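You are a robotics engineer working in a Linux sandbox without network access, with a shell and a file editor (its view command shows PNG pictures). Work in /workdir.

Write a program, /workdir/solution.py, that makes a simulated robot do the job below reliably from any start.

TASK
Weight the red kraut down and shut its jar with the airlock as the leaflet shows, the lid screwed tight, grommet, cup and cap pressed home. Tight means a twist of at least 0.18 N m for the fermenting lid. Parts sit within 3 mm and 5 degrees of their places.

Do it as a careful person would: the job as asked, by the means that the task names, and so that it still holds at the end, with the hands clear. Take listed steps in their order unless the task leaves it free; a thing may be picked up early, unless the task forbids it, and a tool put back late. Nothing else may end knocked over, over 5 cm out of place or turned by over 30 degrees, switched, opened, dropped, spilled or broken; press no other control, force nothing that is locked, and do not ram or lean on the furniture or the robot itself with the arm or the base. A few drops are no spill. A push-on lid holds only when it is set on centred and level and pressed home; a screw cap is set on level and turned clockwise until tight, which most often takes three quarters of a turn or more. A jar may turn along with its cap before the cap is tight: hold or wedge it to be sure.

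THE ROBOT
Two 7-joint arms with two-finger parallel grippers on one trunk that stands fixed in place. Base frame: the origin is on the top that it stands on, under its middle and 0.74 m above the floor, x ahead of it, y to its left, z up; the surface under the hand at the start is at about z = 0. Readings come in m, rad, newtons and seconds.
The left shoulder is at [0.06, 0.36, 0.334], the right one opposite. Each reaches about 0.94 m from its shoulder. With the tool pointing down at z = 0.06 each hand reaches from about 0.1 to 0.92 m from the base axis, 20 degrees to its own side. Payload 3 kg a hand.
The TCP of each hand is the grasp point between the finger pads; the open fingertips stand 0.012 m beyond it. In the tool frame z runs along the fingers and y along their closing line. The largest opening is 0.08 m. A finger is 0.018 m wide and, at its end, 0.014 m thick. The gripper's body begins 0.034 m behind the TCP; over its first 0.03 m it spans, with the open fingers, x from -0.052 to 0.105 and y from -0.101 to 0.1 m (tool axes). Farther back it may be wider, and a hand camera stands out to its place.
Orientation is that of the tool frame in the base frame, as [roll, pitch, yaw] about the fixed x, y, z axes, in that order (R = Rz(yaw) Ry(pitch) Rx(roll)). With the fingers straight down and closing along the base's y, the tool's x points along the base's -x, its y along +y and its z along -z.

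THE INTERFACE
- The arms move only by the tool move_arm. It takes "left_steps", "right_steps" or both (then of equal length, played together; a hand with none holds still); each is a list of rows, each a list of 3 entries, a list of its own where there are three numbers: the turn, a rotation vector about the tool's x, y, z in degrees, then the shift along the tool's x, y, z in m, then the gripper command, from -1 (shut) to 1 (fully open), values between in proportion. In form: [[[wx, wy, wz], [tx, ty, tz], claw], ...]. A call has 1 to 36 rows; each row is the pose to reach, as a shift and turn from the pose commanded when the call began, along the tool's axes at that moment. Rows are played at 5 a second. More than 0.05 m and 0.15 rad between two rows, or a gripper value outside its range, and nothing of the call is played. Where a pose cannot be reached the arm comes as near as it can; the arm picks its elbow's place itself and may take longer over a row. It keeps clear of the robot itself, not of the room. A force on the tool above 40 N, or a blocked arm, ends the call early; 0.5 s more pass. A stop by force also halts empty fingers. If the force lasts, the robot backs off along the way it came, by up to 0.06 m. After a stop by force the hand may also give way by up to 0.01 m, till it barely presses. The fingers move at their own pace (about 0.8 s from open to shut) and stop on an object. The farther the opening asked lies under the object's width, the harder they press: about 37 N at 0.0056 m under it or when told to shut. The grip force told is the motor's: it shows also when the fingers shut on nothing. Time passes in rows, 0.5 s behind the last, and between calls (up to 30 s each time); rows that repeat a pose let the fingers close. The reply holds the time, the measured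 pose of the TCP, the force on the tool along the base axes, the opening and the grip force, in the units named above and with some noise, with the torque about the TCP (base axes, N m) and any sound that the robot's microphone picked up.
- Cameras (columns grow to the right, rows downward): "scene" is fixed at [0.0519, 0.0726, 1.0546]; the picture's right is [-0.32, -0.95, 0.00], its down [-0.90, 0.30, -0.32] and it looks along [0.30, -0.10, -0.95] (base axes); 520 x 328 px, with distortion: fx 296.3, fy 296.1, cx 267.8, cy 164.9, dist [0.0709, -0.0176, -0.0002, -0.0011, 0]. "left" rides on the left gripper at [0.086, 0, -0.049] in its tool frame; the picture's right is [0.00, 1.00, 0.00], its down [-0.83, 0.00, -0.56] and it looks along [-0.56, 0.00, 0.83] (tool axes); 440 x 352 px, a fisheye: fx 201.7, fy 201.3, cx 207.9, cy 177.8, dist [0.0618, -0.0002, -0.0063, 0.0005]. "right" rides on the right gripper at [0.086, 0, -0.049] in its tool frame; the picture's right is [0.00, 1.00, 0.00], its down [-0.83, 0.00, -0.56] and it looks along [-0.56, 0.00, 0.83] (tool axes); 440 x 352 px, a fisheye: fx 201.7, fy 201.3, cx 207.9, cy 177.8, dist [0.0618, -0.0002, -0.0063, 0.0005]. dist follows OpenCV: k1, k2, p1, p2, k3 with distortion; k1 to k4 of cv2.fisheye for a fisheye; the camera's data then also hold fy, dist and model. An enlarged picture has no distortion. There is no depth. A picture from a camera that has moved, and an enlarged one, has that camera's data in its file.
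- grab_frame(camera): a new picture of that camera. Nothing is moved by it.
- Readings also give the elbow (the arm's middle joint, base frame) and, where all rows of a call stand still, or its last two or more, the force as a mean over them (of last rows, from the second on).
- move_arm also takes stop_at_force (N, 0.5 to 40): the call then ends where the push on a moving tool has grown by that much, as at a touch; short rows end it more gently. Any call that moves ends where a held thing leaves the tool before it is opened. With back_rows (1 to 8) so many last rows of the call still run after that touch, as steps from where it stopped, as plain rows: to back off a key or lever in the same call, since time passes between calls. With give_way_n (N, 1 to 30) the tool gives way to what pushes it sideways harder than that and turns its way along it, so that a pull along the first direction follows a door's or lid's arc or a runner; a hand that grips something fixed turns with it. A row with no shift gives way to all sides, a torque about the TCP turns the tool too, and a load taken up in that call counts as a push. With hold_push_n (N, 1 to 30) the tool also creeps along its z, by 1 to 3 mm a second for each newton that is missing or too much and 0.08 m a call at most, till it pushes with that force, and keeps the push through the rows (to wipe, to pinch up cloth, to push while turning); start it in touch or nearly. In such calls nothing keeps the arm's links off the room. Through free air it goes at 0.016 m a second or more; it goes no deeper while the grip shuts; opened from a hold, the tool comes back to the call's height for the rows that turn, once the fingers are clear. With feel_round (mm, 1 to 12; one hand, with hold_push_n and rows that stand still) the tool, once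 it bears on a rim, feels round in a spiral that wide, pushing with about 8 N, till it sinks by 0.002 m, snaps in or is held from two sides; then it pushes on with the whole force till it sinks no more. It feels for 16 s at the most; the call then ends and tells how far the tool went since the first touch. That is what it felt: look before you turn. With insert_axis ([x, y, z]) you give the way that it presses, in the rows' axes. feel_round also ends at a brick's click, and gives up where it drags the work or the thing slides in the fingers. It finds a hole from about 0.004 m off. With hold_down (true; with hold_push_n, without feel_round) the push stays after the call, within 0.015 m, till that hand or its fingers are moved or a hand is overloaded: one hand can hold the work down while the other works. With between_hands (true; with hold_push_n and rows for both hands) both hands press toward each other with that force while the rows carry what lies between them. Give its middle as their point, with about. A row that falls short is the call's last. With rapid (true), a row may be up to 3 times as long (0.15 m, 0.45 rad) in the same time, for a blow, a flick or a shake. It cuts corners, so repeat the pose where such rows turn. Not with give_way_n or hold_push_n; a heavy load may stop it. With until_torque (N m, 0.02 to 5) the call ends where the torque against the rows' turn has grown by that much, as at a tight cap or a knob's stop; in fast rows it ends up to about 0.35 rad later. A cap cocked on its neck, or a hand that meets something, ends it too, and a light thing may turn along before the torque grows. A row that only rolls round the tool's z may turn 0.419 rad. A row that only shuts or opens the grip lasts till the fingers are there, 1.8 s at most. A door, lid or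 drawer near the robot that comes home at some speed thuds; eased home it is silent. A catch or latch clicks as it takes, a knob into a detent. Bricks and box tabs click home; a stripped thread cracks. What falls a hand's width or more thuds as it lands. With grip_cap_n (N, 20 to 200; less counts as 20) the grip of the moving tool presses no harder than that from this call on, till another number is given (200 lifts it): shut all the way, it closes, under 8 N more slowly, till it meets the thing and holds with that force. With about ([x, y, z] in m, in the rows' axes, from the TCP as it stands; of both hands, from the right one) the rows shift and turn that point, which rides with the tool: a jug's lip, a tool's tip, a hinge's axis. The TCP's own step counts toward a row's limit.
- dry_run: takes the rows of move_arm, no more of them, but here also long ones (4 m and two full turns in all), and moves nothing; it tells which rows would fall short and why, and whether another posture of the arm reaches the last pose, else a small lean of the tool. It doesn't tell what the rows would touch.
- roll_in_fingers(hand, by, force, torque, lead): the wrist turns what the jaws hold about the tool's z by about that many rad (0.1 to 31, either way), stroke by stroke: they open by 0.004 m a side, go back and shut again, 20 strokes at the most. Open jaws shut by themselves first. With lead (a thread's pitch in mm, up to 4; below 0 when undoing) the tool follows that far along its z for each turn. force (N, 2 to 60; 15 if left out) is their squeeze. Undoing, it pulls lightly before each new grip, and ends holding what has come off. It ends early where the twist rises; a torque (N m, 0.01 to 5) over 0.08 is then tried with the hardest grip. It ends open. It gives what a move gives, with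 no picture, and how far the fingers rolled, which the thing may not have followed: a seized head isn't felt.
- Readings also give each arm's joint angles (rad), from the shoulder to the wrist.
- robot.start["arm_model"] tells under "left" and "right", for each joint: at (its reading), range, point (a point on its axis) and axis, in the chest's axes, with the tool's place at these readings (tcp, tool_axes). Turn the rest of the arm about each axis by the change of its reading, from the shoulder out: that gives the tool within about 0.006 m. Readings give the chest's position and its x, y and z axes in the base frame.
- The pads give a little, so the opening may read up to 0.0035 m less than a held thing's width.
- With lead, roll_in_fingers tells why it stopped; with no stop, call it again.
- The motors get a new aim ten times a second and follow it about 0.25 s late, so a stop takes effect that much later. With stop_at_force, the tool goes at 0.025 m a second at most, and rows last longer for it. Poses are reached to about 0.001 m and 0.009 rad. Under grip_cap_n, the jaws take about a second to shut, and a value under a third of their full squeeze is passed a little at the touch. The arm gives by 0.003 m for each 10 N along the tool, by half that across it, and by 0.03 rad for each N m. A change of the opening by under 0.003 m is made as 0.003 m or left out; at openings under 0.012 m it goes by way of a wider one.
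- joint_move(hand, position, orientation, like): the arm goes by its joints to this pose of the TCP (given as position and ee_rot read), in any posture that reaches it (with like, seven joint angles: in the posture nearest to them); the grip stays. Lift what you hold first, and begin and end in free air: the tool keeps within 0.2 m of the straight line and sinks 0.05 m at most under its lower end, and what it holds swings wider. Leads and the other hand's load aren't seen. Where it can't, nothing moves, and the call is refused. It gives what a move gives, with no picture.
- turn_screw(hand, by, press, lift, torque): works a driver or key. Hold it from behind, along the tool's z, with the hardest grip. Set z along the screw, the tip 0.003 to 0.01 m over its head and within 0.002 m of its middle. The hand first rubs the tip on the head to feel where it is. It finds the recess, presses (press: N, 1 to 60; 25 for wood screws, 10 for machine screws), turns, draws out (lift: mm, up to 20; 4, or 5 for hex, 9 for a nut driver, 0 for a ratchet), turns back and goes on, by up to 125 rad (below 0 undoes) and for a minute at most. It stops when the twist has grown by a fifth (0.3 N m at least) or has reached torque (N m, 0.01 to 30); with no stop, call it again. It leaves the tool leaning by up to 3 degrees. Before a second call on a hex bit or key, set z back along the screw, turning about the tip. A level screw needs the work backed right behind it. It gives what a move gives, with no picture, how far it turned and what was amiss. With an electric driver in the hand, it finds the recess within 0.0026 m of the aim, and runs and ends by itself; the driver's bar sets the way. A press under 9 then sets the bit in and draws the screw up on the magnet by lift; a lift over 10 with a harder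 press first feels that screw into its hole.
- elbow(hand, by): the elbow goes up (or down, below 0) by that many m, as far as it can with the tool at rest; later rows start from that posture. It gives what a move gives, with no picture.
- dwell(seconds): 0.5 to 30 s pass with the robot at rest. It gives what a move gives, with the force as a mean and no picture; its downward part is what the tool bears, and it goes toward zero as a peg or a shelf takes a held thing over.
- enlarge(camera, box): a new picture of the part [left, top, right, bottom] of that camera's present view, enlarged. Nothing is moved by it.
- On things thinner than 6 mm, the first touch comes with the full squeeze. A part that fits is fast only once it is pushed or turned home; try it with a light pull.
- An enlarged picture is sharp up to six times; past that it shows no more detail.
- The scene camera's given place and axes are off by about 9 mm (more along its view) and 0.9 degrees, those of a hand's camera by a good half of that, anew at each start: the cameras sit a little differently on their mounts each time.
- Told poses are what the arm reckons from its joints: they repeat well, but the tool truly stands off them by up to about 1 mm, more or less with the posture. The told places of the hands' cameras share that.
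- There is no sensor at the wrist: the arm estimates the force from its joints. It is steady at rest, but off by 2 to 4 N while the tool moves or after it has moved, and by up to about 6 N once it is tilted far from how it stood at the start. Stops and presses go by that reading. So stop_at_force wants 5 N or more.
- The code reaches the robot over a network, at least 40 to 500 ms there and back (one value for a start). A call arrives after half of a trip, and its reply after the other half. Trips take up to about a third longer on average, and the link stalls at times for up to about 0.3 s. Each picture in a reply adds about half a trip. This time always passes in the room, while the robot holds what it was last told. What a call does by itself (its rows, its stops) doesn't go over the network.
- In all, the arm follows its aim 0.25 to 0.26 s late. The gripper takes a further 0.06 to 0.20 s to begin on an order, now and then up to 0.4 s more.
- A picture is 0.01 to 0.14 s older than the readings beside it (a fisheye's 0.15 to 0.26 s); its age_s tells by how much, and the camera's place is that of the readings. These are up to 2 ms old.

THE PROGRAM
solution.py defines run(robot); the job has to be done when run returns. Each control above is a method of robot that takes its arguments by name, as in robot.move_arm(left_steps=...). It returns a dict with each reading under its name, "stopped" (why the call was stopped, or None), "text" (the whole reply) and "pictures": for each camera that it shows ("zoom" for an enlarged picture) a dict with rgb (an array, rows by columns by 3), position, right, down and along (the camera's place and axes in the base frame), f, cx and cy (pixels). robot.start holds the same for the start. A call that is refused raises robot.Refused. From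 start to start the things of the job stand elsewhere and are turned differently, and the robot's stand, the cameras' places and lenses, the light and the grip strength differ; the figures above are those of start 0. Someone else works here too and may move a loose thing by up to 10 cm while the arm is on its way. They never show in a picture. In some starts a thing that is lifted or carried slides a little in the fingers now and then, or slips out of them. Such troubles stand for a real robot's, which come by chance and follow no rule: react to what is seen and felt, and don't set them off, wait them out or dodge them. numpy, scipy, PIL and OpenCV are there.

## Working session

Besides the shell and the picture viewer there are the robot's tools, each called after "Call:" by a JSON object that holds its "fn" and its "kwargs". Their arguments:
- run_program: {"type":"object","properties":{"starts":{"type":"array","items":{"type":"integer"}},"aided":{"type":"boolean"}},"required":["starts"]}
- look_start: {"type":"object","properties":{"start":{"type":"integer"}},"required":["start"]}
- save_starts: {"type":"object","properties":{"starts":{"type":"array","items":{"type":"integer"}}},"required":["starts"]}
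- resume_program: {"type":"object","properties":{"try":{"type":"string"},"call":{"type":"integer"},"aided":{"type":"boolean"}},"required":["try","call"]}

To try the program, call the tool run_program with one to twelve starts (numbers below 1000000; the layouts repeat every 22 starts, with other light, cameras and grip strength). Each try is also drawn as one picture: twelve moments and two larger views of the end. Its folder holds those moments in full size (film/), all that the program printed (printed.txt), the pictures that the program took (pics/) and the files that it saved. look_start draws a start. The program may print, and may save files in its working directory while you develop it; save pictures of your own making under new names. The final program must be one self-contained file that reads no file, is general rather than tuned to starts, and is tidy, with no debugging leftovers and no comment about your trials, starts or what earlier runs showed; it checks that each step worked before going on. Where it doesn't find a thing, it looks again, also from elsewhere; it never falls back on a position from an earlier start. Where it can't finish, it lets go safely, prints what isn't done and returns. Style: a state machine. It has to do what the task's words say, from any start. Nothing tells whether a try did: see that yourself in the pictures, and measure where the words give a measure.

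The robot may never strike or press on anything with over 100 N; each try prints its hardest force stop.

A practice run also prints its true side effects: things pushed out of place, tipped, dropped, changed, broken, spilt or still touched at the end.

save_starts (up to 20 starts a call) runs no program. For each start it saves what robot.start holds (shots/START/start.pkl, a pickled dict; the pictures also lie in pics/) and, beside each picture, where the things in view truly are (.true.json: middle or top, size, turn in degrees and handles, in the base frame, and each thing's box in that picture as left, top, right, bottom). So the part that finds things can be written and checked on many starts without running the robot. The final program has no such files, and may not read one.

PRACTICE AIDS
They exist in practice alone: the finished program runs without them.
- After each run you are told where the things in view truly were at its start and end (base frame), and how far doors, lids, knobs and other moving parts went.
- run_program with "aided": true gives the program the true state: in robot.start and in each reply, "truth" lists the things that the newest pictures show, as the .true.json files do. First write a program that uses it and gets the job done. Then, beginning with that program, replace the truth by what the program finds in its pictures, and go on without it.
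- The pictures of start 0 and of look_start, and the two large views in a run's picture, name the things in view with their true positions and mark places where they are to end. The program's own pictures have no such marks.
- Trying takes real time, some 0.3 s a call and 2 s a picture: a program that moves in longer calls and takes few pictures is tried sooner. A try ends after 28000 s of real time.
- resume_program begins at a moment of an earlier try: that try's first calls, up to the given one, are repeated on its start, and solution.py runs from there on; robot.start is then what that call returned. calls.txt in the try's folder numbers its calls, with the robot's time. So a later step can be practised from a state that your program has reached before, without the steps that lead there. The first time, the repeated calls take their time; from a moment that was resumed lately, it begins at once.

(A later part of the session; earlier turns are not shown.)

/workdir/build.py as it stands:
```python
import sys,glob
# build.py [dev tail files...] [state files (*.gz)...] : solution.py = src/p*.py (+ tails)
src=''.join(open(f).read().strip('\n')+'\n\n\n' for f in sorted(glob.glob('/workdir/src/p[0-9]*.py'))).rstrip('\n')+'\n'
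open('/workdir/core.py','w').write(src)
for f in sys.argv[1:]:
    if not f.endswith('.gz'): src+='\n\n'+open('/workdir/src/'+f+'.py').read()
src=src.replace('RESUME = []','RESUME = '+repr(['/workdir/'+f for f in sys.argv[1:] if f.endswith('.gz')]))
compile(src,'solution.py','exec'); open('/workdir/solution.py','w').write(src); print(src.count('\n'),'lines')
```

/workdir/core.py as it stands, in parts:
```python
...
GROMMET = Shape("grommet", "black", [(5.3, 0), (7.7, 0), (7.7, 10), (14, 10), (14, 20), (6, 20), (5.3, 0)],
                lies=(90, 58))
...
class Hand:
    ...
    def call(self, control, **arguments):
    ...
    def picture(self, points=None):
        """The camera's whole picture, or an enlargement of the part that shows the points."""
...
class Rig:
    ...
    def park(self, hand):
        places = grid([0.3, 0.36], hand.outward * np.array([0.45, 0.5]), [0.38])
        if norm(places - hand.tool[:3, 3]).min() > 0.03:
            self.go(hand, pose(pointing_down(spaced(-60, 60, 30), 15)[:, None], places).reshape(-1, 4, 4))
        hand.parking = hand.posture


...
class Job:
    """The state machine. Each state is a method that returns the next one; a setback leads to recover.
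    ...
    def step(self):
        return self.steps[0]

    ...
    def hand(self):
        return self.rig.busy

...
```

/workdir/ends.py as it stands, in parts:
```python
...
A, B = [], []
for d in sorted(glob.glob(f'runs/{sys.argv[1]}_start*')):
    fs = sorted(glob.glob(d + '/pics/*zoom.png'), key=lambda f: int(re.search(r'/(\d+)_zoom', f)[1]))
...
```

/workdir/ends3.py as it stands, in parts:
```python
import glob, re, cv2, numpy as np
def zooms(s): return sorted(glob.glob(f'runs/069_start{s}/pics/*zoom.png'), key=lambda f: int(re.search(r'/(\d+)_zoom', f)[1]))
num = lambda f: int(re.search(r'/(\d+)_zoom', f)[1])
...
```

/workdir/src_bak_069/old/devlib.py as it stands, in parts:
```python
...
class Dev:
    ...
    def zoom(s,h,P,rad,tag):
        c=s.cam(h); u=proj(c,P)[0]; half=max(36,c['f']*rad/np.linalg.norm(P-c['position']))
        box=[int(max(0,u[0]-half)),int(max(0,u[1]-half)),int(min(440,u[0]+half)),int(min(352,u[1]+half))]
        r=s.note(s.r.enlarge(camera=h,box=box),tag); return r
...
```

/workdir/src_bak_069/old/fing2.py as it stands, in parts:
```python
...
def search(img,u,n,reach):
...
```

View /workdir/pics/ends3_069.png

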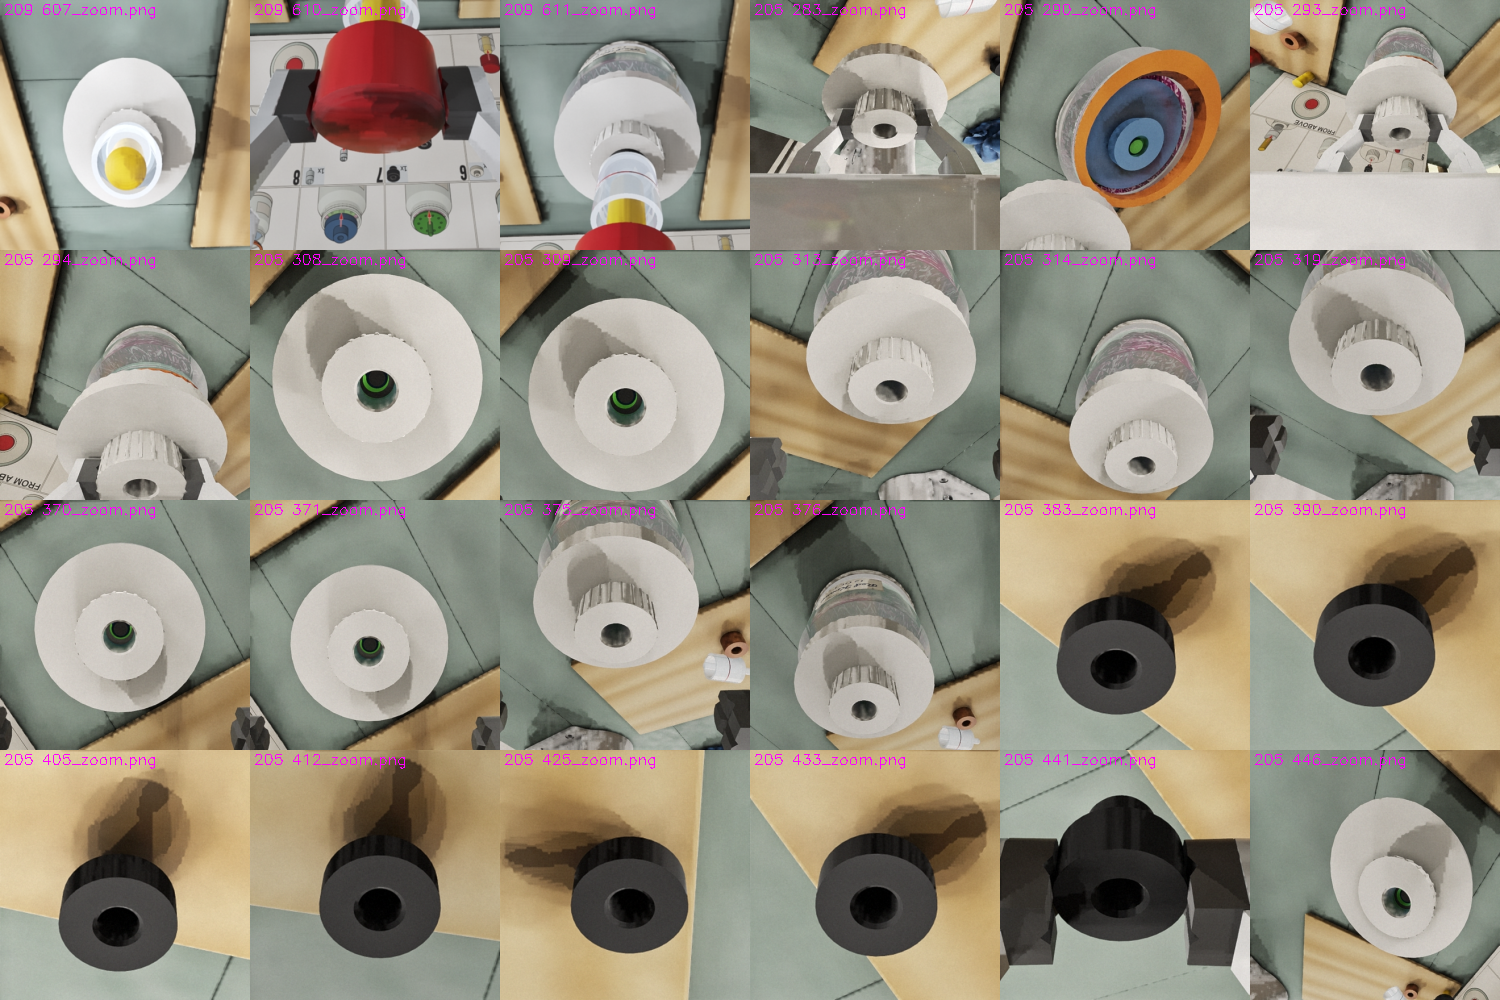

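Call:
{"fn": "run_program", "kwargs": {"starts": [210,211,212,213,214,216,218,219,220,221,222,223]}}

```text
start 210: the program ran to its end; ended at 899 s after 603 calls; force stops 0; side effects: none; picture: runs/070_start210/film.png
truly, at the start (base frame, m): kraut jar middle [0.275, 0.05, 0.061], turned -90.0 degrees; packing disc middle [0.216, 0.181, 0.025], turned -116.0 degrees; pickling weight middle [0.344, 0.352, 0.024], turned -159.0 degrees; jar seal middle [0.395, 0.24, 0.015], turned -90.0 degrees; airlock bell middle [0.417, -0.217, 0.029], turned -114.0 degrees; fermenting lid middle [0.24, -0.15, 0.03], turned -90.0 degrees; rubber grommet middle [0.353, -0.243, 0.02], turned -30.0 degrees; airlock cup middle [0.363, -0.188, 0.028], turned -79.0 degrees; airlock cap middle [0.379, -0.075, 0.023], turned 91.0 degrees; kraut jar leaflet middle [0.584, 0.06, 0.133], turned -89.0 degrees; kraut jar parts board middle [0.315, 0.28, 0.005], turned -90.0 degrees
truly, at the end (base frame, m): kraut jar middle [0.275, 0.05, 0.061], turned -88.0 degrees; packing disc middle [0.275, 0.051, 0.103], turned -118.0 degrees; pickling weight middle [0.275, 0.052, 0.106], turned -98.0 degrees; airlock bell middle [0.275, 0.05, 0.191], turned -178.0 degrees; fermenting lid middle [0.275, 0.05, 0.128], turned 87.0 degrees; rubber grommet middle [0.275, 0.05, 0.148], turned 26.0 degrees; airlock cup middle [0.275, 0.05, 0.174], turned -26.0 degrees; airlock cap middle [0.275, 0.05, 0.204], turned 106.0 degrees; blue t-shirt middle [0.285, -0.516, 0.028], its own corners (two of the hem, then the upper outer ends) [[0.222, -0.498, 0.002], [0.251, -0.585, 0.002], [0.281, -0.612, 0.001], [0.241, -0.434, 0.001]], the middle of its top edge [0.385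, -0.537, 0.002], 20% lying open; kraut jar parts board middle [0.315, 0.28, 0.005], turned -90.0 degrees
Done: the kraut is weighted down and the jar is shut with its airlock.

start 211: the program ran to its end; ended at 992 s after 638 calls; force stops 0; side effects: none; picture: runs/070_start211/film.png
truly, at the start (base frame, m): kraut jar middle [0.346, -0.001, 0.061], turned -68.0 degrees; packing disc middle [0.171, 0.188, 0.025], turned 24.0 degrees; pickling weight middle [0.343, 0.322, 0.024], turned -128.0 degrees; jar seal middle [0.395, 0.19, 0.015], turned -90.0 degrees; airlock bell middle [0.377, -0.131, 0.029], turned -108.0 degrees; fermenting lid middle [0.265, -0.192, 0.03], turned 9.0 degrees; rubber grommet middle [0.275, -0.296, 0.02], turned -177.0 degrees; airlock cup middle [0.433, -0.135, 0.028], turned 146.0 degrees; airlock cap middle [0.422, -0.244, 0.023], turned -86.0 degrees; kraut jar leaflet middle [0.579, 0.052, 0.133], turned -89.0 degrees; kraut jar parts board middle [0.315, -0.23, 0.015], turned -90.0 degrees; blue t-shirt middle [0.285, -0.566, 0.028], its own corners (two of the hem, then the upper outer ends) [[0.222, -0.548, 0.002], [0.251, -0.635, 0.002], [0.281, -0.662, 0.001], [0.241, -0.484, 0.001]], the middle of its top edge [0.385, -0.587, 0.002], 20% lying open; kraut jar parts board middle [0.315, 0.23, 0.005], turned -90.0 degrees
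truly, at the end (base frame, m): kraut jar middle [0.346, -0.001, 0.061], turned -67.0 degrees; packing disc middle [0.346, -0.001, 0.103], turned -13.0 degrees; pickling weight middle [0.346, -0.002, 0.106], turned -96.0 degrees; airlock bell middle [0.346, -0.001, 0.191], turned -92.0 degrees; fermenting lid middle [0.346, -0.001, 0.128], turned -159.0 degrees; rubber grommet middle [0.346, -0.001, 0.149], turned -55.0 degrees; airlock cup middle [0.346, -0.001, 0.174], turned 13.0 degrees; airlock cap middle [0.346, -0.001, 0.204], turned -65.0 degrees; blue t-shirt middle [0.285, -0.566, 0.028], its own corners (two of the hem, then the upper outer ends) [[0.222, -0.548, 0.002], [0.251, -0.635, 0.002], [0.281, -0.662, 0.001], [0.241, -0.484, 0.001]], the middle of its top edge [0.385, -0.587, 0.002], 20% lying open; kraut jar parts board middle [0.315, 0.23, 0.005], turned -90.0 degrees; kraut jar parts board middle [0.315, -0.23, 0.015], turned -90.0 degrees
seal: the fingers did not close on it
grommet: the fingers did not close on it
grommet: the fingers did not close on it
Done: the kraut is weighted down and the jar is shut with its airlock.

start 212: the program ran to its end; ended at 909 s after 652 calls; force stops 0; side effects: none; picture: runs/070_start212/film.png
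truly, at the start (base frame, m): kraut jar middle [0.257, -0.108, 0.061], turned -90.0 degrees; packing disc middle [0.362, 0.226, 0.025], turned -27.0 degrees; pickling weight middle [0.214, 0.227, 0.024], turned -71.0 degrees; jar seal middle [0.352, 0.036, 0.015], turned 2.0 degrees; airlock bell middle [0.416, -0.237, 0.029], turned 93.0 degrees; fermenting lid middle [0.288, -0.241, 0.03], turned 89.0 degrees; rubber grommet middle [0.285, -0.408, 0.02], turned -123.0 degrees; airlock cup middle [0.569, -0.413, 0.017], turned -177.0 degrees; airlock cap middle [0.361, -0.346, 0.023], turned -146.0 degrees; kraut jar leaflet middle [0.582, -0.16, 0.133], turned -88.0 degrees; kraut jar parts board middle [0.315, -0.33, 0.015], turned -90.0 degrees; blue t-shirt middle [0.285, -0.666, 0.028], its own corners (two of the hem, then the upper outer ends) [[0.222, -0.648, 0.002], [0.251, -0.735, 0.002], [0.281, -0.762, 0.001], [0.241, -0.584, 0.001]], the middle of its top edge [0.385, -0.687, 0.002], 20% lying open
truly, at the end (base frame, m): kraut jar middle [0.257, -0.108, 0.061], turned -89.0 degrees; packing disc middle [0.256, -0.108, 0.103], turned -67.0 degrees; airlock bell middle [0.257, -0.108, 0.191], turned 118.0 degrees; fermenting lid middle [0.257, -0.108, 0.129], turned -103.0 degrees; rubber grommet middle [0.257, -0.108, 0.149], turned 133.0 degrees; airlock cup middle [0.257, -0.108, 0.174], turned -21.0 degrees; airlock cap middle [0.257, -0.108, 0.204], turned -146.0 degrees; kraut jar parts board middle [0.315, -0.33, 0.015], turned -90.0 degrees; blue t-shirt middle [0.285, -0.666, 0.028], its own corners (two of the hem, then the upper outer ends) [[0.222, -0.648, 0.002], [0.251, -0.735, 0.002], [0.281, -0.762, 0.001], [0.241, -0.584, 0.001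]], the middle of its top edge [0.385, -0.687, 0.002], 20% lying open
seal: the fingertips did not meet it
Done: the kraut is weighted down and the jar is shut with its airlock.

start 213: the program ran to its end; ended at 994 s after 598 calls; force stops 0; side effects: none; picture: runs/070_start213/film.png
truly, at the start (base frame, m): kraut jar middle [0.289, -0.025, 0.061], turned -99.0 degrees; packing disc middle [0.173, 0.256, 0.025], turned 166.0 degrees; pickling weight middle [0.383, 0.208, 0.024], turned -69.0 degrees; jar seal middle [0.381, 0.343, 0.015], turned 102.0 degrees; airlock bell middle [0.387, -0.131, 0.029], turned -93.0 degrees; fermenting lid middle [0.256, -0.313, 0.03], turned -18.0 degrees; rubber grommet middle [0.438, -0.174, 0.02], turned 124.0 degrees; airlock cup middle [0.324, -0.155, 0.028], turned 138.0 degrees; airlock cap middle [0.386, -0.339, 0.023], turned -141.0 degrees; kraut jar leaflet middle [0.583, -0.046, 0.133], turned -92.0 degrees; kraut jar parts board middle [0.314, -0.233, 0.015], turned -90.0 degrees; blue t-shirt middle [0.285, -0.566, 0.028], its own corners (two of the hem, then the upper outer ends) [[0.222, -0.548, 0.002], [0.251, -0.635, 0.002], [0.281, -0.662, 0.001], [0.241, -0.484, 0.001]], the middle of its top edge [0.385, -0.587, 0.002], 20% lying open
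truly, at the end (base frame, m): kraut jar middle [0.289, -0.025, 0.061], turned -98.0 degrees; packing disc middle [0.29, -0.025, 0.103], turned -154.0 degrees; pickling weight middle [0.29, -0.025, 0.106], turned -37.0 degrees; airlock bell middle [0.289, -0.025, 0.191], turned -68.0 degrees; fermenting lid middle [0.289, -0.025, 0.128], turned 70.0 degrees; rubber grommet middle [0.289, -0.025, 0.149], turned 109.0 degrees; airlock cup middle [0.289, -0.025, 0.174], turned -28.0 degrees; airlock cap middle [0.289, -0.025, 0.204], turned -96.0 degrees; blue t-shirt middle [0.285, -0.566, 0.028], its own corners (two of the hem, then the upper outer ends) [[0.222, -0.548, 0.002], [0.251, -0.635, 0.002], [0.281, -0.662, 0.001], [0.241, -0.484, 0.001]], the middle of its top edge [0.385, -0.587, 0.002], 20% lying open; kraut jar parts board middle [0.295, 0.278, 0.005], turned -86.0 degrees; kraut jar parts board middle [0.314, -0.233, 0.015], turned -90.0 degrees
seal: it slipped out of the fingers
Done: the kraut is weighted down and the jar is shut with its airlock.

start 214: the program ran to its end; ended at 1056 s after 656 calls; force stops 0; side effects: none; picture: runs/070_start214/film.png
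truly, at the start (base frame, m): kraut jar middle [0.342, -0.111, 0.061], turned -15.0 degrees; packing disc middle [0.163, 0.124, 0.025], turned -23.0 degrees; pickling weight middle [0.321, 0.238, 0.024], turned -53.0 degrees; jar seal middle [0.365, 0.08, 0.015], turned -66.0 degrees; airlock bell middle [0.446, -0.431, 0.029], turned -176.0 degrees; fermenting lid middle [0.24, -0.3, 0.03], turned -90.0 degrees; rubber grommet middle [0.262, -0.434, 0.02], turned -68.0 degrees; airlock cup middle [0.364, -0.245, 0.028], turned -170.0 degrees; airlock cap middle [0.345, -0.418, 0.023], turned -96.0 degrees; kraut jar leaflet middle [0.577, -0.052, 0.133], turned -90.0 degrees; kraut jar parts board middle [0.315, -0.33, 0.015], turned -90.0 degrees; blue t-shirt middle [0.285, -0.666, 0.028], its own corners (two of the hem, then the upper outer ends) [[0.222, -0.648, 0.002], [0.251, -0.735, 0.002], [0.281, -0.762, 0.001], [0.241, -0.584, 0.001]], the middle of its top edge [0.385, -0.687, 0.002], 20% lying open
truly, at the end (base frame, m): kraut jar middle [0.342, -0.11, 0.061], turned -14.0 degrees; packing disc middle [0.341, -0.11, 0.103], turned 1.0 degrees; pickling weight middle [0.342, -0.11, 0.106], turned -97.0 degrees; airlock bell middle [0.342, -0.11, 0.191], turned -136.0 degrees; fermenting lid middle [0.342, -0.11, 0.128], turned 76.0 degrees; rubber grommet middle [0.342, -0.11, 0.149], turned -133.0 degrees; airlock cup middle [0.342, -0.11, 0.174], turned 25.0 degrees; airlock cap middle [0.342, -0.11, 0.204], turned 153.0 degrees; kraut jar parts board middle [0.315, -0.33, 0.015], turned -90.0 degrees; blue t-shirt middle [0.285, -0.666, 0.028], its own corners (two of the hem, then the upper outer ends) [[0.222, -0.648, 0.002], [0.251,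 -0.735, 0.002], [0.281, -0.762, 0.001], [0.241, -0.584, 0.001]], the middle of its top edge [0.385, -0.687, 0.002], 20% lying open
lid: the fingers did not close on it
Done: the kraut is weighted down and the jar is shut with its airlock.

start 216: the program ran to its end; ended at 878 s after 631 calls; force stops 0; side effects: none; picture: runs/070_start216/film.png
truly, at the start (base frame, m): kraut jar middle [0.279, 0.009, 0.061], turned -114.0 degrees; packing disc middle [0.243, 0.167, 0.025], turned -153.0 degrees; pickling weight middle [0.334, 0.309, 0.024], turned -58.0 degrees; jar seal middle [0.38, 0.194, 0.015], turned -86.0 degrees; airlock bell middle [0.405, -0.231, 0.029], turned 176.0 degrees; fermenting lid middle [0.253, -0.194, 0.03], turned 156.0 degrees; rubber grommet middle [0.263, -0.298, 0.02], turned -169.0 degrees; airlock cup middle [0.38, -0.148, 0.028], turned -171.0 degrees; airlock cap middle [0.447, -0.299, 0.023], turned -49.0 degrees; kraut jar leaflet middle [0.579, 0.055, 0.133], turned -89.0 degrees; kraut jar parts board middle [0.315, -0.23, 0.015], turned -90.0 degrees; kraut jar parts board middle [0.298, 0.229, 0.005], turned -86.0 degrees
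truly, at the end (base frame, m): kraut jar middle [0.278, 0.009, 0.061], turned -114.0 degrees; packing disc middle [0.278, 0.009, 0.103], turned 162.0 degrees; airlock bell middle [0.279, 0.009, 0.191], turned -154.0 degrees; fermenting lid middle [0.278, 0.009, 0.128], turned 22.0 degrees; rubber grommet middle [0.278, 0.009, 0.148], turned 135.0 degrees; airlock cup middle [0.278, 0.009, 0.174], turned -2.0 degrees; airlock cap middle [0.278, 0.009, 0.204], turned 11.0 degrees; blue t-shirt middle [0.285, -0.566, 0.028], its own corners (two of the hem, then the upper outer ends) [[0.222, -0.548, 0.002], [0.251, -0.635, 0.002], [0.281, -0.662, 0.001], [0.241, -0.484, 0.001]], the middle of its top edge [0.385, -0.587, 0.002], 20% lying open; kraut jar parts board middle [0.315, -0.23, 0.015], turned -90.0 degrees; kraut jar parts board middle [0.298, 0.229, 0.005], turned -86.0 degrees
grommet: the fingers did not close on it
cup: the fingers met something on the way
Done: the kraut is weighted down and the jar is shut with its airlock.

start 218: the program ran to its end; ended at 1035 s after 666 calls; force stops 0; side effects: none; picture: runs/070_start218/film.png
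truly, at the start (base frame, m): kraut jar middle [0.207, -0.006, 0.061], turned -172.0 degrees; packing disc middle [0.167, 0.193, 0.025], turned -145.0 degrees; pickling weight middle [0.25, 0.344, 0.024], turned -122.0 degrees; jar seal middle [0.39, 0.121, 0.015], turned 80.0 degrees; airlock bell middle [0.407, -0.101, 0.009], turned 0.0 degrees; fermenting lid middle [0.261, -0.149, 0.03], turned 80.0 degrees; rubber grommet middle [0.348, -0.293, 0.02], turned -98.0 degrees; airlock cup middle [0.366, -0.242, 0.028], turned -22.0 degrees; airlock cap middle [0.404, -0.318, 0.023], turned 98.0 degrees; kraut jar leaflet middle [0.574, -0.001, 0.133], turned -90.0 degrees; kraut jar parts board middle [0.315, -0.23, 0.015], turned -90.0 degrees; blue t-shirt middle [0.285, -0.566, 0.028], its own corners (two of the hem, then the upper outer ends) [[0.222, -0.548, 0.002], [0.251, -0.635, 0.002], [0.281, -0.662, 0.001], [0.241, -0.484, 0.001]], the middle of its top edge [0.385, -0.587, 0.002], 20% lying open
truly, at the end (base frame, m): kraut jar middle [0.208, -0.008, 0.061], turned 179.0 degrees; packing disc middle [0.208, -0.006, 0.103], turned -69.0 degrees; pickling weight middle [0.208, -0.005, 0.106], turned -27.0 degrees; airlock bell middle [0.208, -0.008, 0.191], turned 105.0 degrees; fermenting lid middle [0.208, -0.008, 0.129], turned -44.0 degrees; rubber grommet middle [0.208, -0.008, 0.149], turned 3.0 degrees; airlock cup middle [0.208, -0.008, 0.174], turned -19.0 degrees; airlock cap middle [0.208, -0.008, 0.204], turned 108.0 degrees; blue t-shirt middle [0.285, -0.566, 0.028], its own corners (two of the hem, then the upper outer ends) [[0.222, -0.548, 0.002], [0.251, -0.635, 0.002], [0.281, -0.662, 0.001], [0.241, -0.484, 0.001]], the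 middle of its top edge [0.385, -0.587, 0.002], 20% lying open; kraut jar parts board middle [0.315, 0.23, 0.005], turned -90.0 degrees; kraut jar parts board middle [0.315, -0.23, 0.015], turned -90.0 degrees
grommet: the fingers did not close on it
Done: the kraut is weighted down and the jar is shut with its airlock.

start 219: the program ran to its end; ended at 1011 s after 682 calls; force stops 0; side effects: none; picture: runs/070_start219/film.png
truly, at the start (base frame, m): kraut jar middle [0.338, 0.001, 0.061], turned -72.0 degrees; jar seal middle [0.395, 0.19, 0.015], turned -90.0 degrees; airlock bell middle [0.26, -0.351, 0.019], turned -176.0 degrees; fermenting lid middle [0.316, -0.266, 0.03], turned -95.0 degrees; rubber grommet middle [0.436, -0.379, 0.01], turned -72.0 degrees; airlock cup middle [0.434, -0.127, 0.028], turned -25.0 degrees; airlock cap middle [0.416, -0.231, 0.023], turned 93.0 degrees; kraut jar leaflet middle [0.586, 0.036, 0.133], turned -91.0 degrees; kraut jar parts board middle [0.313, -0.227, 0.015], turned -89.0 degrees; blue t-shirt middle [0.285, -0.566, 0.028], its own corners (two of the hem, then the upper outer ends) [[0.222, -0.548, 0.002], [0.251, -0.635, 0.002], [0.281, -0.662, 0.001], [0.241, -0.484, 0.001]], the middle of its top edge [0.385, -0.587, 0.002], 20% lying open; kraut jar parts board middle [0.315, 0.23, 0.005], turned -90.0 degrees
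truly, at the end (base frame, m): kraut jar middle [0.338, 0.001, 0.061], turned -70.0 degrees; packing disc middle [0.338, 0.002, 0.103], turned 122.0 degrees; pickling weight middle [0.338, 0.002, 0.106], turned -6.0 degrees; airlock bell middle [0.337, 0.0, 0.191], turned 179.0 degrees; fermenting lid middle [0.338, 0.001, 0.128], turned 128.0 degrees; rubber grommet middle [0.338, 0.001, 0.149], turned 30.0 degrees; airlock cup middle [0.338, 0.001, 0.174], turned -31.0 degrees; airlock cap middle [0.338, 0.001, 0.204], turned 123.0 degrees; blue t-shirt middle [0.285, -0.566, 0.028], its own corners (two of the hem, then the upper outer ends) [[0.222, -0.548, 0.002], [0.251, -0.635, 0.002], [0.281, -0.662, 0.001], [0.241, -0.484, 0.001]], the middle of its top edge [0.385, -0.587, 0.002], 20% lying open; kraut jar parts board middle [0.315, 0.23, 0.005], turned -90.0 degrees
lid: the jar is not made out
Done: the kraut is weighted down and the jar is shut with its airlock.

start 220: the program ran to its end; ended at 961 s after 659 calls; force stops 0; side effects: none; picture: runs/070_start220/film.png
truly, at the start (base frame, m): kraut jar middle [0.203, -0.033, 0.061], turned 104.0 degrees; packing disc middle [0.189, 0.237, 0.025], turned -22.0 degrees; pickling weight middle [0.391, 0.299, 0.024], turned 140.0 degrees; jar seal middle [0.381, 0.149, 0.015], turned 173.0 degrees; airlock bell middle [0.321, -0.121, 0.029], turned 38.0 degrees; fermenting lid middle [0.274, -0.221, 0.03], turned 113.0 degrees; rubber grommet middle [0.257, -0.387, 0.01], turned 78.0 degrees; airlock cup middle [0.391, -0.134, 0.028], turned -114.0 degrees; airlock cap middle [0.405, -0.231, 0.023], turned 75.0 degrees; kraut jar leaflet middle [0.57, 0.0, 0.133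], turned -90.0 degrees; kraut jar parts board middle [0.315, -0.23, 0.015], turned -90.0 degrees; blue t-shirt middle [0.285, -0.566, 0.028], its own corners (two of the hem, then the upper outer ends) [[0.222, -0.548, 0.002], [0.251, -0.635, 0.002], [0.281, -0.662, 0.001], [0.241, -0.484, 0.001]], the middle of its top edge [0.385, -0.587, 0.002], 20% lying open
truly, at the end (base frame, m): kraut jar middle [0.203, -0.032, 0.061], turned 105.0 degrees; packing disc middle [0.203, -0.033, 0.103], turned 1.0 degrees; pickling weight middle [0.203, -0.033, 0.106], turned -100.0 degrees; airlock bell middle [0.203, -0.032, 0.191], turned 118.0 degrees; fermenting lid middle [0.203, -0.032, 0.128], turned -91.0 degrees; rubber grommet middle [0.203, -0.032, 0.149], turned -90.0 degrees; airlock cup middle [0.203, -0.032, 0.174], turned 35.0 degrees; airlock cap middle [0.203, -0.032, 0.204], turned 74.0 degrees; blue t-shirt middle [0.285, -0.566, 0.028], its own corners (two of the hem, then the upper outer ends) [[0.222, -0.548, 0.002], [0.251, -0.635, 0.002], [0.281, -0.662, 0.001], [0.241, -0.484, 0.001]], the middle of its top edge [0.385, -0.587, 0.002], 20% lying open; kraut jar parts board middle [0.315, -0.23, 0.015], turned -90.0 degrees; kraut jar parts board middle [0.315, 0.23, 0.005], turned -90.0 degrees
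Done: the kraut is weighted down and the jar is shut with its airlock.

start 221: the program ran to its end; ended at 866 s after 600 calls; force stops 0; side effects: none; picture: runs/070_start221/film.png
truly, at the start (base frame, m): kraut jar middle [0.272, -0.041, 0.061], turned 98.0 degrees; packing disc middle [0.177, 0.197, 0.025], turned 3.0 degrees; pickling weight middle [0.278, 0.356, 0.021], turned 136.0 degrees; jar seal middle [0.376, 0.135, 0.015], turned 152.0 degrees; airlock bell middle [0.283, -0.312, 0.029], turned 122.0 degrees; fermenting lid middle [0.235, -0.216, 0.03], turned -89.0 degrees; rubber grommet middle [0.328, -0.31, 0.02], turned -25.0 degrees; airlock cup middle [0.434, -0.258, 0.028], turned -57.0 degrees; airlock cap middle [0.427, -0.324, 0.023], turned 166.0 degrees; kraut jar leaflet middle [0.582, 0.037, 0.133], turned -87.0 degrees; kraut jar parts board middle [0.311, -0.245, 0.015], turned -89.0 degrees; blue t-shirt middle [0.285, -0.566, 0.028], its own corners (two of the hem, then the upper outer ends) [[0.222, -0.548, 0.002], [0.251, -0.635, 0.002], [0.281, -0.662, 0.001], [0.241, -0.484, 0.001]], the middle of its top edge [0.385, -0.587, 0.002], 20% lying open; kraut jar parts board middle [0.315, 0.23, 0.005], turned -90.0 degrees
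truly, at the end (base frame, m): kraut jar middle [0.272, -0.04, 0.061], turned 98.0 degrees; packing disc middle [0.273, -0.04, 0.103], turned 82.0 degrees; airlock bell middle [0.272, -0.041, 0.191], turned 177.0 degrees; fermenting lid middle [0.272, -0.04, 0.128], turned 109.0 degrees; rubber grommet middle [0.272, -0.04, 0.149], turned -39.0 degrees; airlock cup middle [0.272, -0.04, 0.174], turned -82.0 degrees; airlock cap middle [0.272, -0.04, 0.204], turned 171.0 degrees; blue t-shirt middle [0.285, -0.566, 0.028], its own corners (two of the hem, then the upper outer ends) [[0.222, -0.548, 0.002], [0.251, -0.635, 0.002], [0.281, -0.662, 0.001], [0.241, -0.484, 0.001]], the middle of its top edge [0.385, -0.587, 0.002], 20% lying open; kraut jar parts board middle [0.311, -0.245, 0.015], turned -89.0 degrees; kraut jar parts board middle [0.315, 0.23, 0.005], turned -90.0 degrees
cup: it is no longer where it was
Done: the kraut is weighted down and the jar is shut with its airlock.

start 222: the program ran to its end; ended at 845 s after 590 calls; force stops 0; side effects: none; picture: runs/070_start222/film.png
truly, at the start (base frame, m): kraut jar middle [0.204, -0.007, 0.061], turned 174.0 degrees; packing disc middle [0.219, 0.322, 0.025], turned 67.0 degrees; pickling weight middle [0.347, 0.315, 0.024], turned 78.0 degrees; jar seal middle [0.309, 0.186, 0.015], turned 65.0 degrees; airlock bell middle [0.311, -0.355, 0.019], turned 94.0 degrees; fermenting lid middle [0.24, -0.2, 0.03], turned -90.0 degrees; rubber grommet middle [0.432, -0.11, 0.01], turned 85.0 degrees; airlock cup middle [0.334, -0.3, 0.028], turned 104.0 degrees; airlock cap middle [0.369, -0.141, 0.023], turned -10.0 degrees; kraut jar leaflet middle [0.59, 0.0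, 0.133], turned -90.0 degrees; kraut jar parts board middle [0.315, -0.23, 0.015], turned -90.0 degrees; kraut jar parts board middle [0.301, 0.227, 0.005], turned -93.0 degrees
truly, at the end (base frame, m): kraut jar middle [0.204, -0.006, 0.061], turned 175.0 degrees; packing disc middle [0.204, -0.005, 0.103], turned 151.0 degrees; pickling weight middle [0.204, -0.004, 0.106], turned 134.0 degrees; airlock bell middle [0.204, -0.006, 0.191], turned -21.0 degrees; fermenting lid middle [0.204, -0.006, 0.128], turned 132.0 degrees; rubber grommet middle [0.204, -0.006, 0.149], turned 51.0 degrees; airlock cup middle [0.204, -0.006, 0.174], turned 0.0 degrees; airlock cap middle [0.204, -0.006, 0.204], turned -19.0 degrees; blue t-shirt middle [0.285, -0.566, 0.028], its own corners (two of the hem, then the upper outer ends) [[0.222, -0.548, 0.002], [0.251, -0.635, 0.002], [0.281, -0.662, 0.001], [0.241, -0.484, 0.001]], the middle of its top edge [0.385, -0.587, 0.002], 20% lying open; kraut jar parts board middle [0.315, -0.23, 0.015], turned -90.0 degrees; kraut jar parts board middle [0.301, 0.227, 0.005], turned -93.0 degrees
Done: the kraut is weighted down and the jar is shut with its airlock.

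start 223: the program ran to its end; ended at 1000 s after 609 calls; force stops 0; side effects: none; picture: runs/070_start223/film.png
truly, at the start (base frame, m): kraut jar middle [0.346, -0.004, 0.061], turned 89.0 degrees; packing disc middle [0.154, 0.239, 0.023], turned -102.0 degrees; pickling weight middle [0.291, 0.327, 0.024], turned 159.0 degrees; jar seal middle [0.349, 0.195, 0.015], turned -156.0 degrees; airlock bell middle [0.376, -0.231, 0.029], turned -143.0 degrees; fermenting lid middle [0.271, -0.177, 0.03], turned -155.0 degrees; rubber grommet middle [0.336, -0.291, 0.02], turned 158.0 degrees; airlock cup middle [0.359, -0.352, 0.024], turned -90.0 degrees; airlock cap middle [0.467, -0.334, 0.019], turned 145.0 degrees; kraut jar leaflet middle [0.587, -0.022, 0.133], turned -89.0 degrees; kraut jar parts board middle [0.315, -0.23, 0.015], turned -90.0 degrees
truly, at the end (base frame, m): kraut jar middle [0.346, -0.004, 0.061], turned 89.0 degrees; packing disc middle [0.346, -0.003, 0.103], turned 73.0 degrees; pickling weight middle [0.347, -0.004, 0.106], turned 164.0 degrees; fermenting lid middle [0.346, -0.004, 0.129], turned 63.0 degrees; rubber grommet middle [0.346, -0.004, 0.149], turned 178.0 degrees; airlock cup middle [0.346, -0.004, 0.174], turned -36.0 degrees; airlock cap middle [0.346, -0.004, 0.204], turned -134.0 degrees; blue t-shirt middle [0.285, -0.566, 0.028], its own corners (two of the hem, then the upper outer ends) [[0.222, -0.548, 0.002], [0.251, -0.635, 0.002], [0.281, -0.662, 0.001], [0.241, -0.484, 0.001]], the middle of its top edge [0.385, -0.587, 0.002], 20% lying open; kraut jar parts board middle [0.315, 0.23, 0.005], turned -90.0 degrees; kraut jar parts board middle [0.315, -0.23, 0.015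], turned -90.0 degrees
Done: the kraut is weighted down and the jar is shut with its airlock.
```

```bash
cd /workdir && cat > ends4.py <<'EOF'
import glob, re, cv2, numpy as np, sys
num = lambda f: int(re.search(r'/(\d+)_zoom', f)[1])
def frac(h, lo, hi, s=120): return ((h[..., 0] > lo) & (h[..., 0] < hi) & (h[..., 1] > s) & (h[..., 2] > 60)).mean()
A, B, C = [], [], []
for d in sorted(glob.glob(f'runs/{sys.argv[1]}_start*')):
    z = sorted(glob.glob(d + '/pics/*zoom.png'), key=num); H = [cv2.cvtColor(cv2.imread(f), cv2.COLOR_BGR2HSV) for f in z]
    a = [f for f, h in zip(z[:len(z) * 6 // 10], H) if frac(h, 98, 122, 90) > 0.03 and frac(h, 7, 17, 150) > 0.02 and frac(h, 40, 75) > 0.0005][-1]
    n = H[0].shape[0]
    b = [f for f, h in zip(z, H) if frac(h, 20, 33, 150) > 0.012 and frac(h, -1, 6) + frac(h, 170, 181) < 0.01][-1]
    for L, f in ((A, a), (B, b), (C, z[-1])):
        im = cv2.resize(cv2.imread(f), (220, 220), interpolation=cv2.INTER_AREA)
        cv2.putText(im, d[-3:] + ' ' + str(num(f)), (3, 14), cv2.FONT_HERSHEY_SIMPLEX, 0.5, (255, 0, 255), 1); L.append(im)
T = A + B + C
cv2.imwrite(f'pics/ends_{sys.argv[1]}.png', np.vstack([np.hstack(T[i:i + 6]) for i in range(0, 36, 6)]))
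EOF
python3 ends4.py 070
python3 - <<'EOF'
L=[l.split() for l in open('/workdir/runs/070_start218/calls.txt')]
t=[float(l[1]) for l in L]
print(' '.join(f"{l[0]}:{l[3][:4]}:{t[i]-t[i-1]:.1f}" for i,l in enumerate(L) if 235<i<350))
EOF
```

```text
237:enla:0.2 238:enla:0.3 239:move:1.2 240:dwel:1.2 241:move:2.0 242:move:1.4 243:move:1.5 244:move:1.7 245:move:1.7 246:join:2.3 247:dwel:1.2 248:enla:0.2 249:enla:0.3 250:join:2.7 251:join:2.4 252:dwel:1.2 253:enla:0.2 254:enla:0.3 255:join:3.7 256:dry_:0.2 257:dwel:1.2 258:enla:0.2 259:move:1.6 260:move:0.8 261:dwel:1.2 262:move:4.7 263:move:0.8 264:move:1.3 265:move:0.9 266:move:2.1 267:move:1.7 268:move:1.7 269:move:0.8 270:move:3.9 271:move:0.8 272:move:2.1 273:move:0.9 274:move:2.1 275:move:0.9 276:move:2.0 277:move:0.9 278:move:8.6 279:move:0.9 280:move:2.1 281:move:0.9 282:move:2.1 283:move:0.9 284:move:2.1 285:move:0.9 286:move:8.1 287:move:0.9 288:move:1.4 289:move:0.9 290:move:3.5 291:move:1.6 292:move:1.5 293:move:0.9 294:move:9.6 295:move:0.9 296:move:12.1 297:move:0.9 298:move:7.7 299:move:0.8 300:move:1.5 301:move:0.9 302:move:3.5 303:move:1.7 304:move:1.6 305:move:0.9 306:move:3.3 307:move:0.9 308:move:1.0 309:move:0.9 310:move:1.1 311:move:1.5 312:move:1.2 313:move:1.5 314:join:2.8 315:dwel:1.2 316:enla:0.2 317:enla:0.2 318:join:2.7 319:join:2.4 320:dwel:1.2 321:enla:0.2 322:enla:0.2 323:join:3.1 324:join:2.3 325:join:2.3 326:join:2.3 327:dwel:1.2 328:grab:0.2 329:join:3.5 330:dwel:1.1 331:enla:0.3 332:grab:0.2 333:join:8.8 334:dry_:0.2 335:move:1.8 336:dwel:1.2 337:enla:0.2 338:move:1.4 339:dwel:1.1 340:move:2.1 341:move:1.5 342:move:1.2 343:move:1.7 344:move:1.7 345:join:2.7 346:dwel:1.2 347:grab:0.2 348:join:3.0 349:dwel:1.2 350:enla:0.2
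```

View /workdir/pics/ends_070.png

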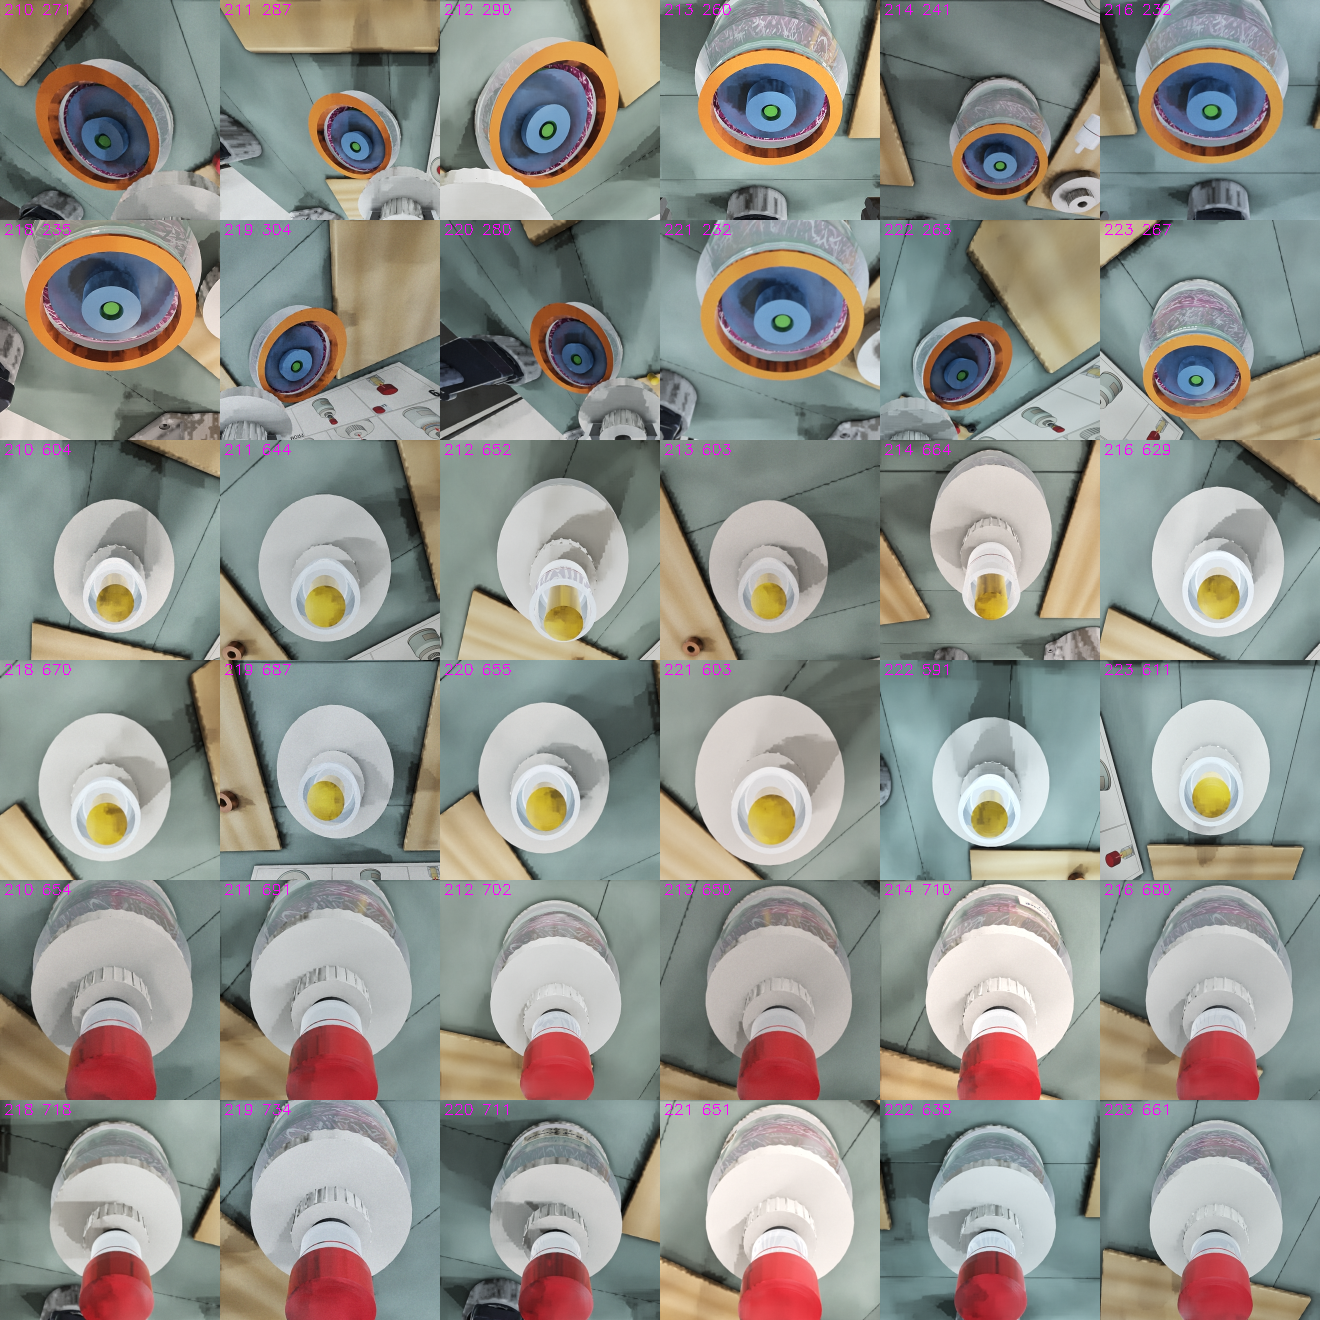

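```bash
cd /workdir && cat off.py; cat > src/devshort.py <<'EOF'
_find = Job.find
def find(self):
    if self.step.shape is GROMMET:
        TRUTH.clear(); self.rig.park(self.hand); self.hand.call('grab_frame', camera='scene')
        for h in self.rig.hands: h.picture()
        log('END', {n: t['centre'] for n, t in TRUTH.items() if n in NAMES})
        return None
    return _find(self)
Job.find = find
EOF
python3 build.py devlog devshort
```

```text
import sys,glob,pickle,numpy as np
np.set_printoptions(precision=1,suppress=True)
for run in sys.argv[1:]:
  for f in sorted(glob.glob(f'runs/{run}_*/log.pkl')):
    d=pickle.load(open(f,'rb')); seq={}
    for st,side,_,n,tr in d['store']:
        if 'kraut jar' not in tr: continue
        j=np.array(tr['kraut jar']['centre'][:2])
        o=[np.array(tr[k]['centre'][:2])-j if k in tr else np.array([9,9]) for k in('packing disc','pickling weight')]
        seq[st]=(o,j)
    out=f.split('/')[1]
    for st in ('find weight','find seal','find lid','set_on lid','screw lid','check lid','find cup','check cap'):
        if st in seq:
            o,j=seq[st]; out+=f" |{st.split()[0][:3]}{st.split()[1][:3]} "+'/'.join(f'{np.linalg.norm(x)*1e3:.1f}' if np.linalg.norm(x)<.02 else '-' for x in o)
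    print(out)
2124 lines
```

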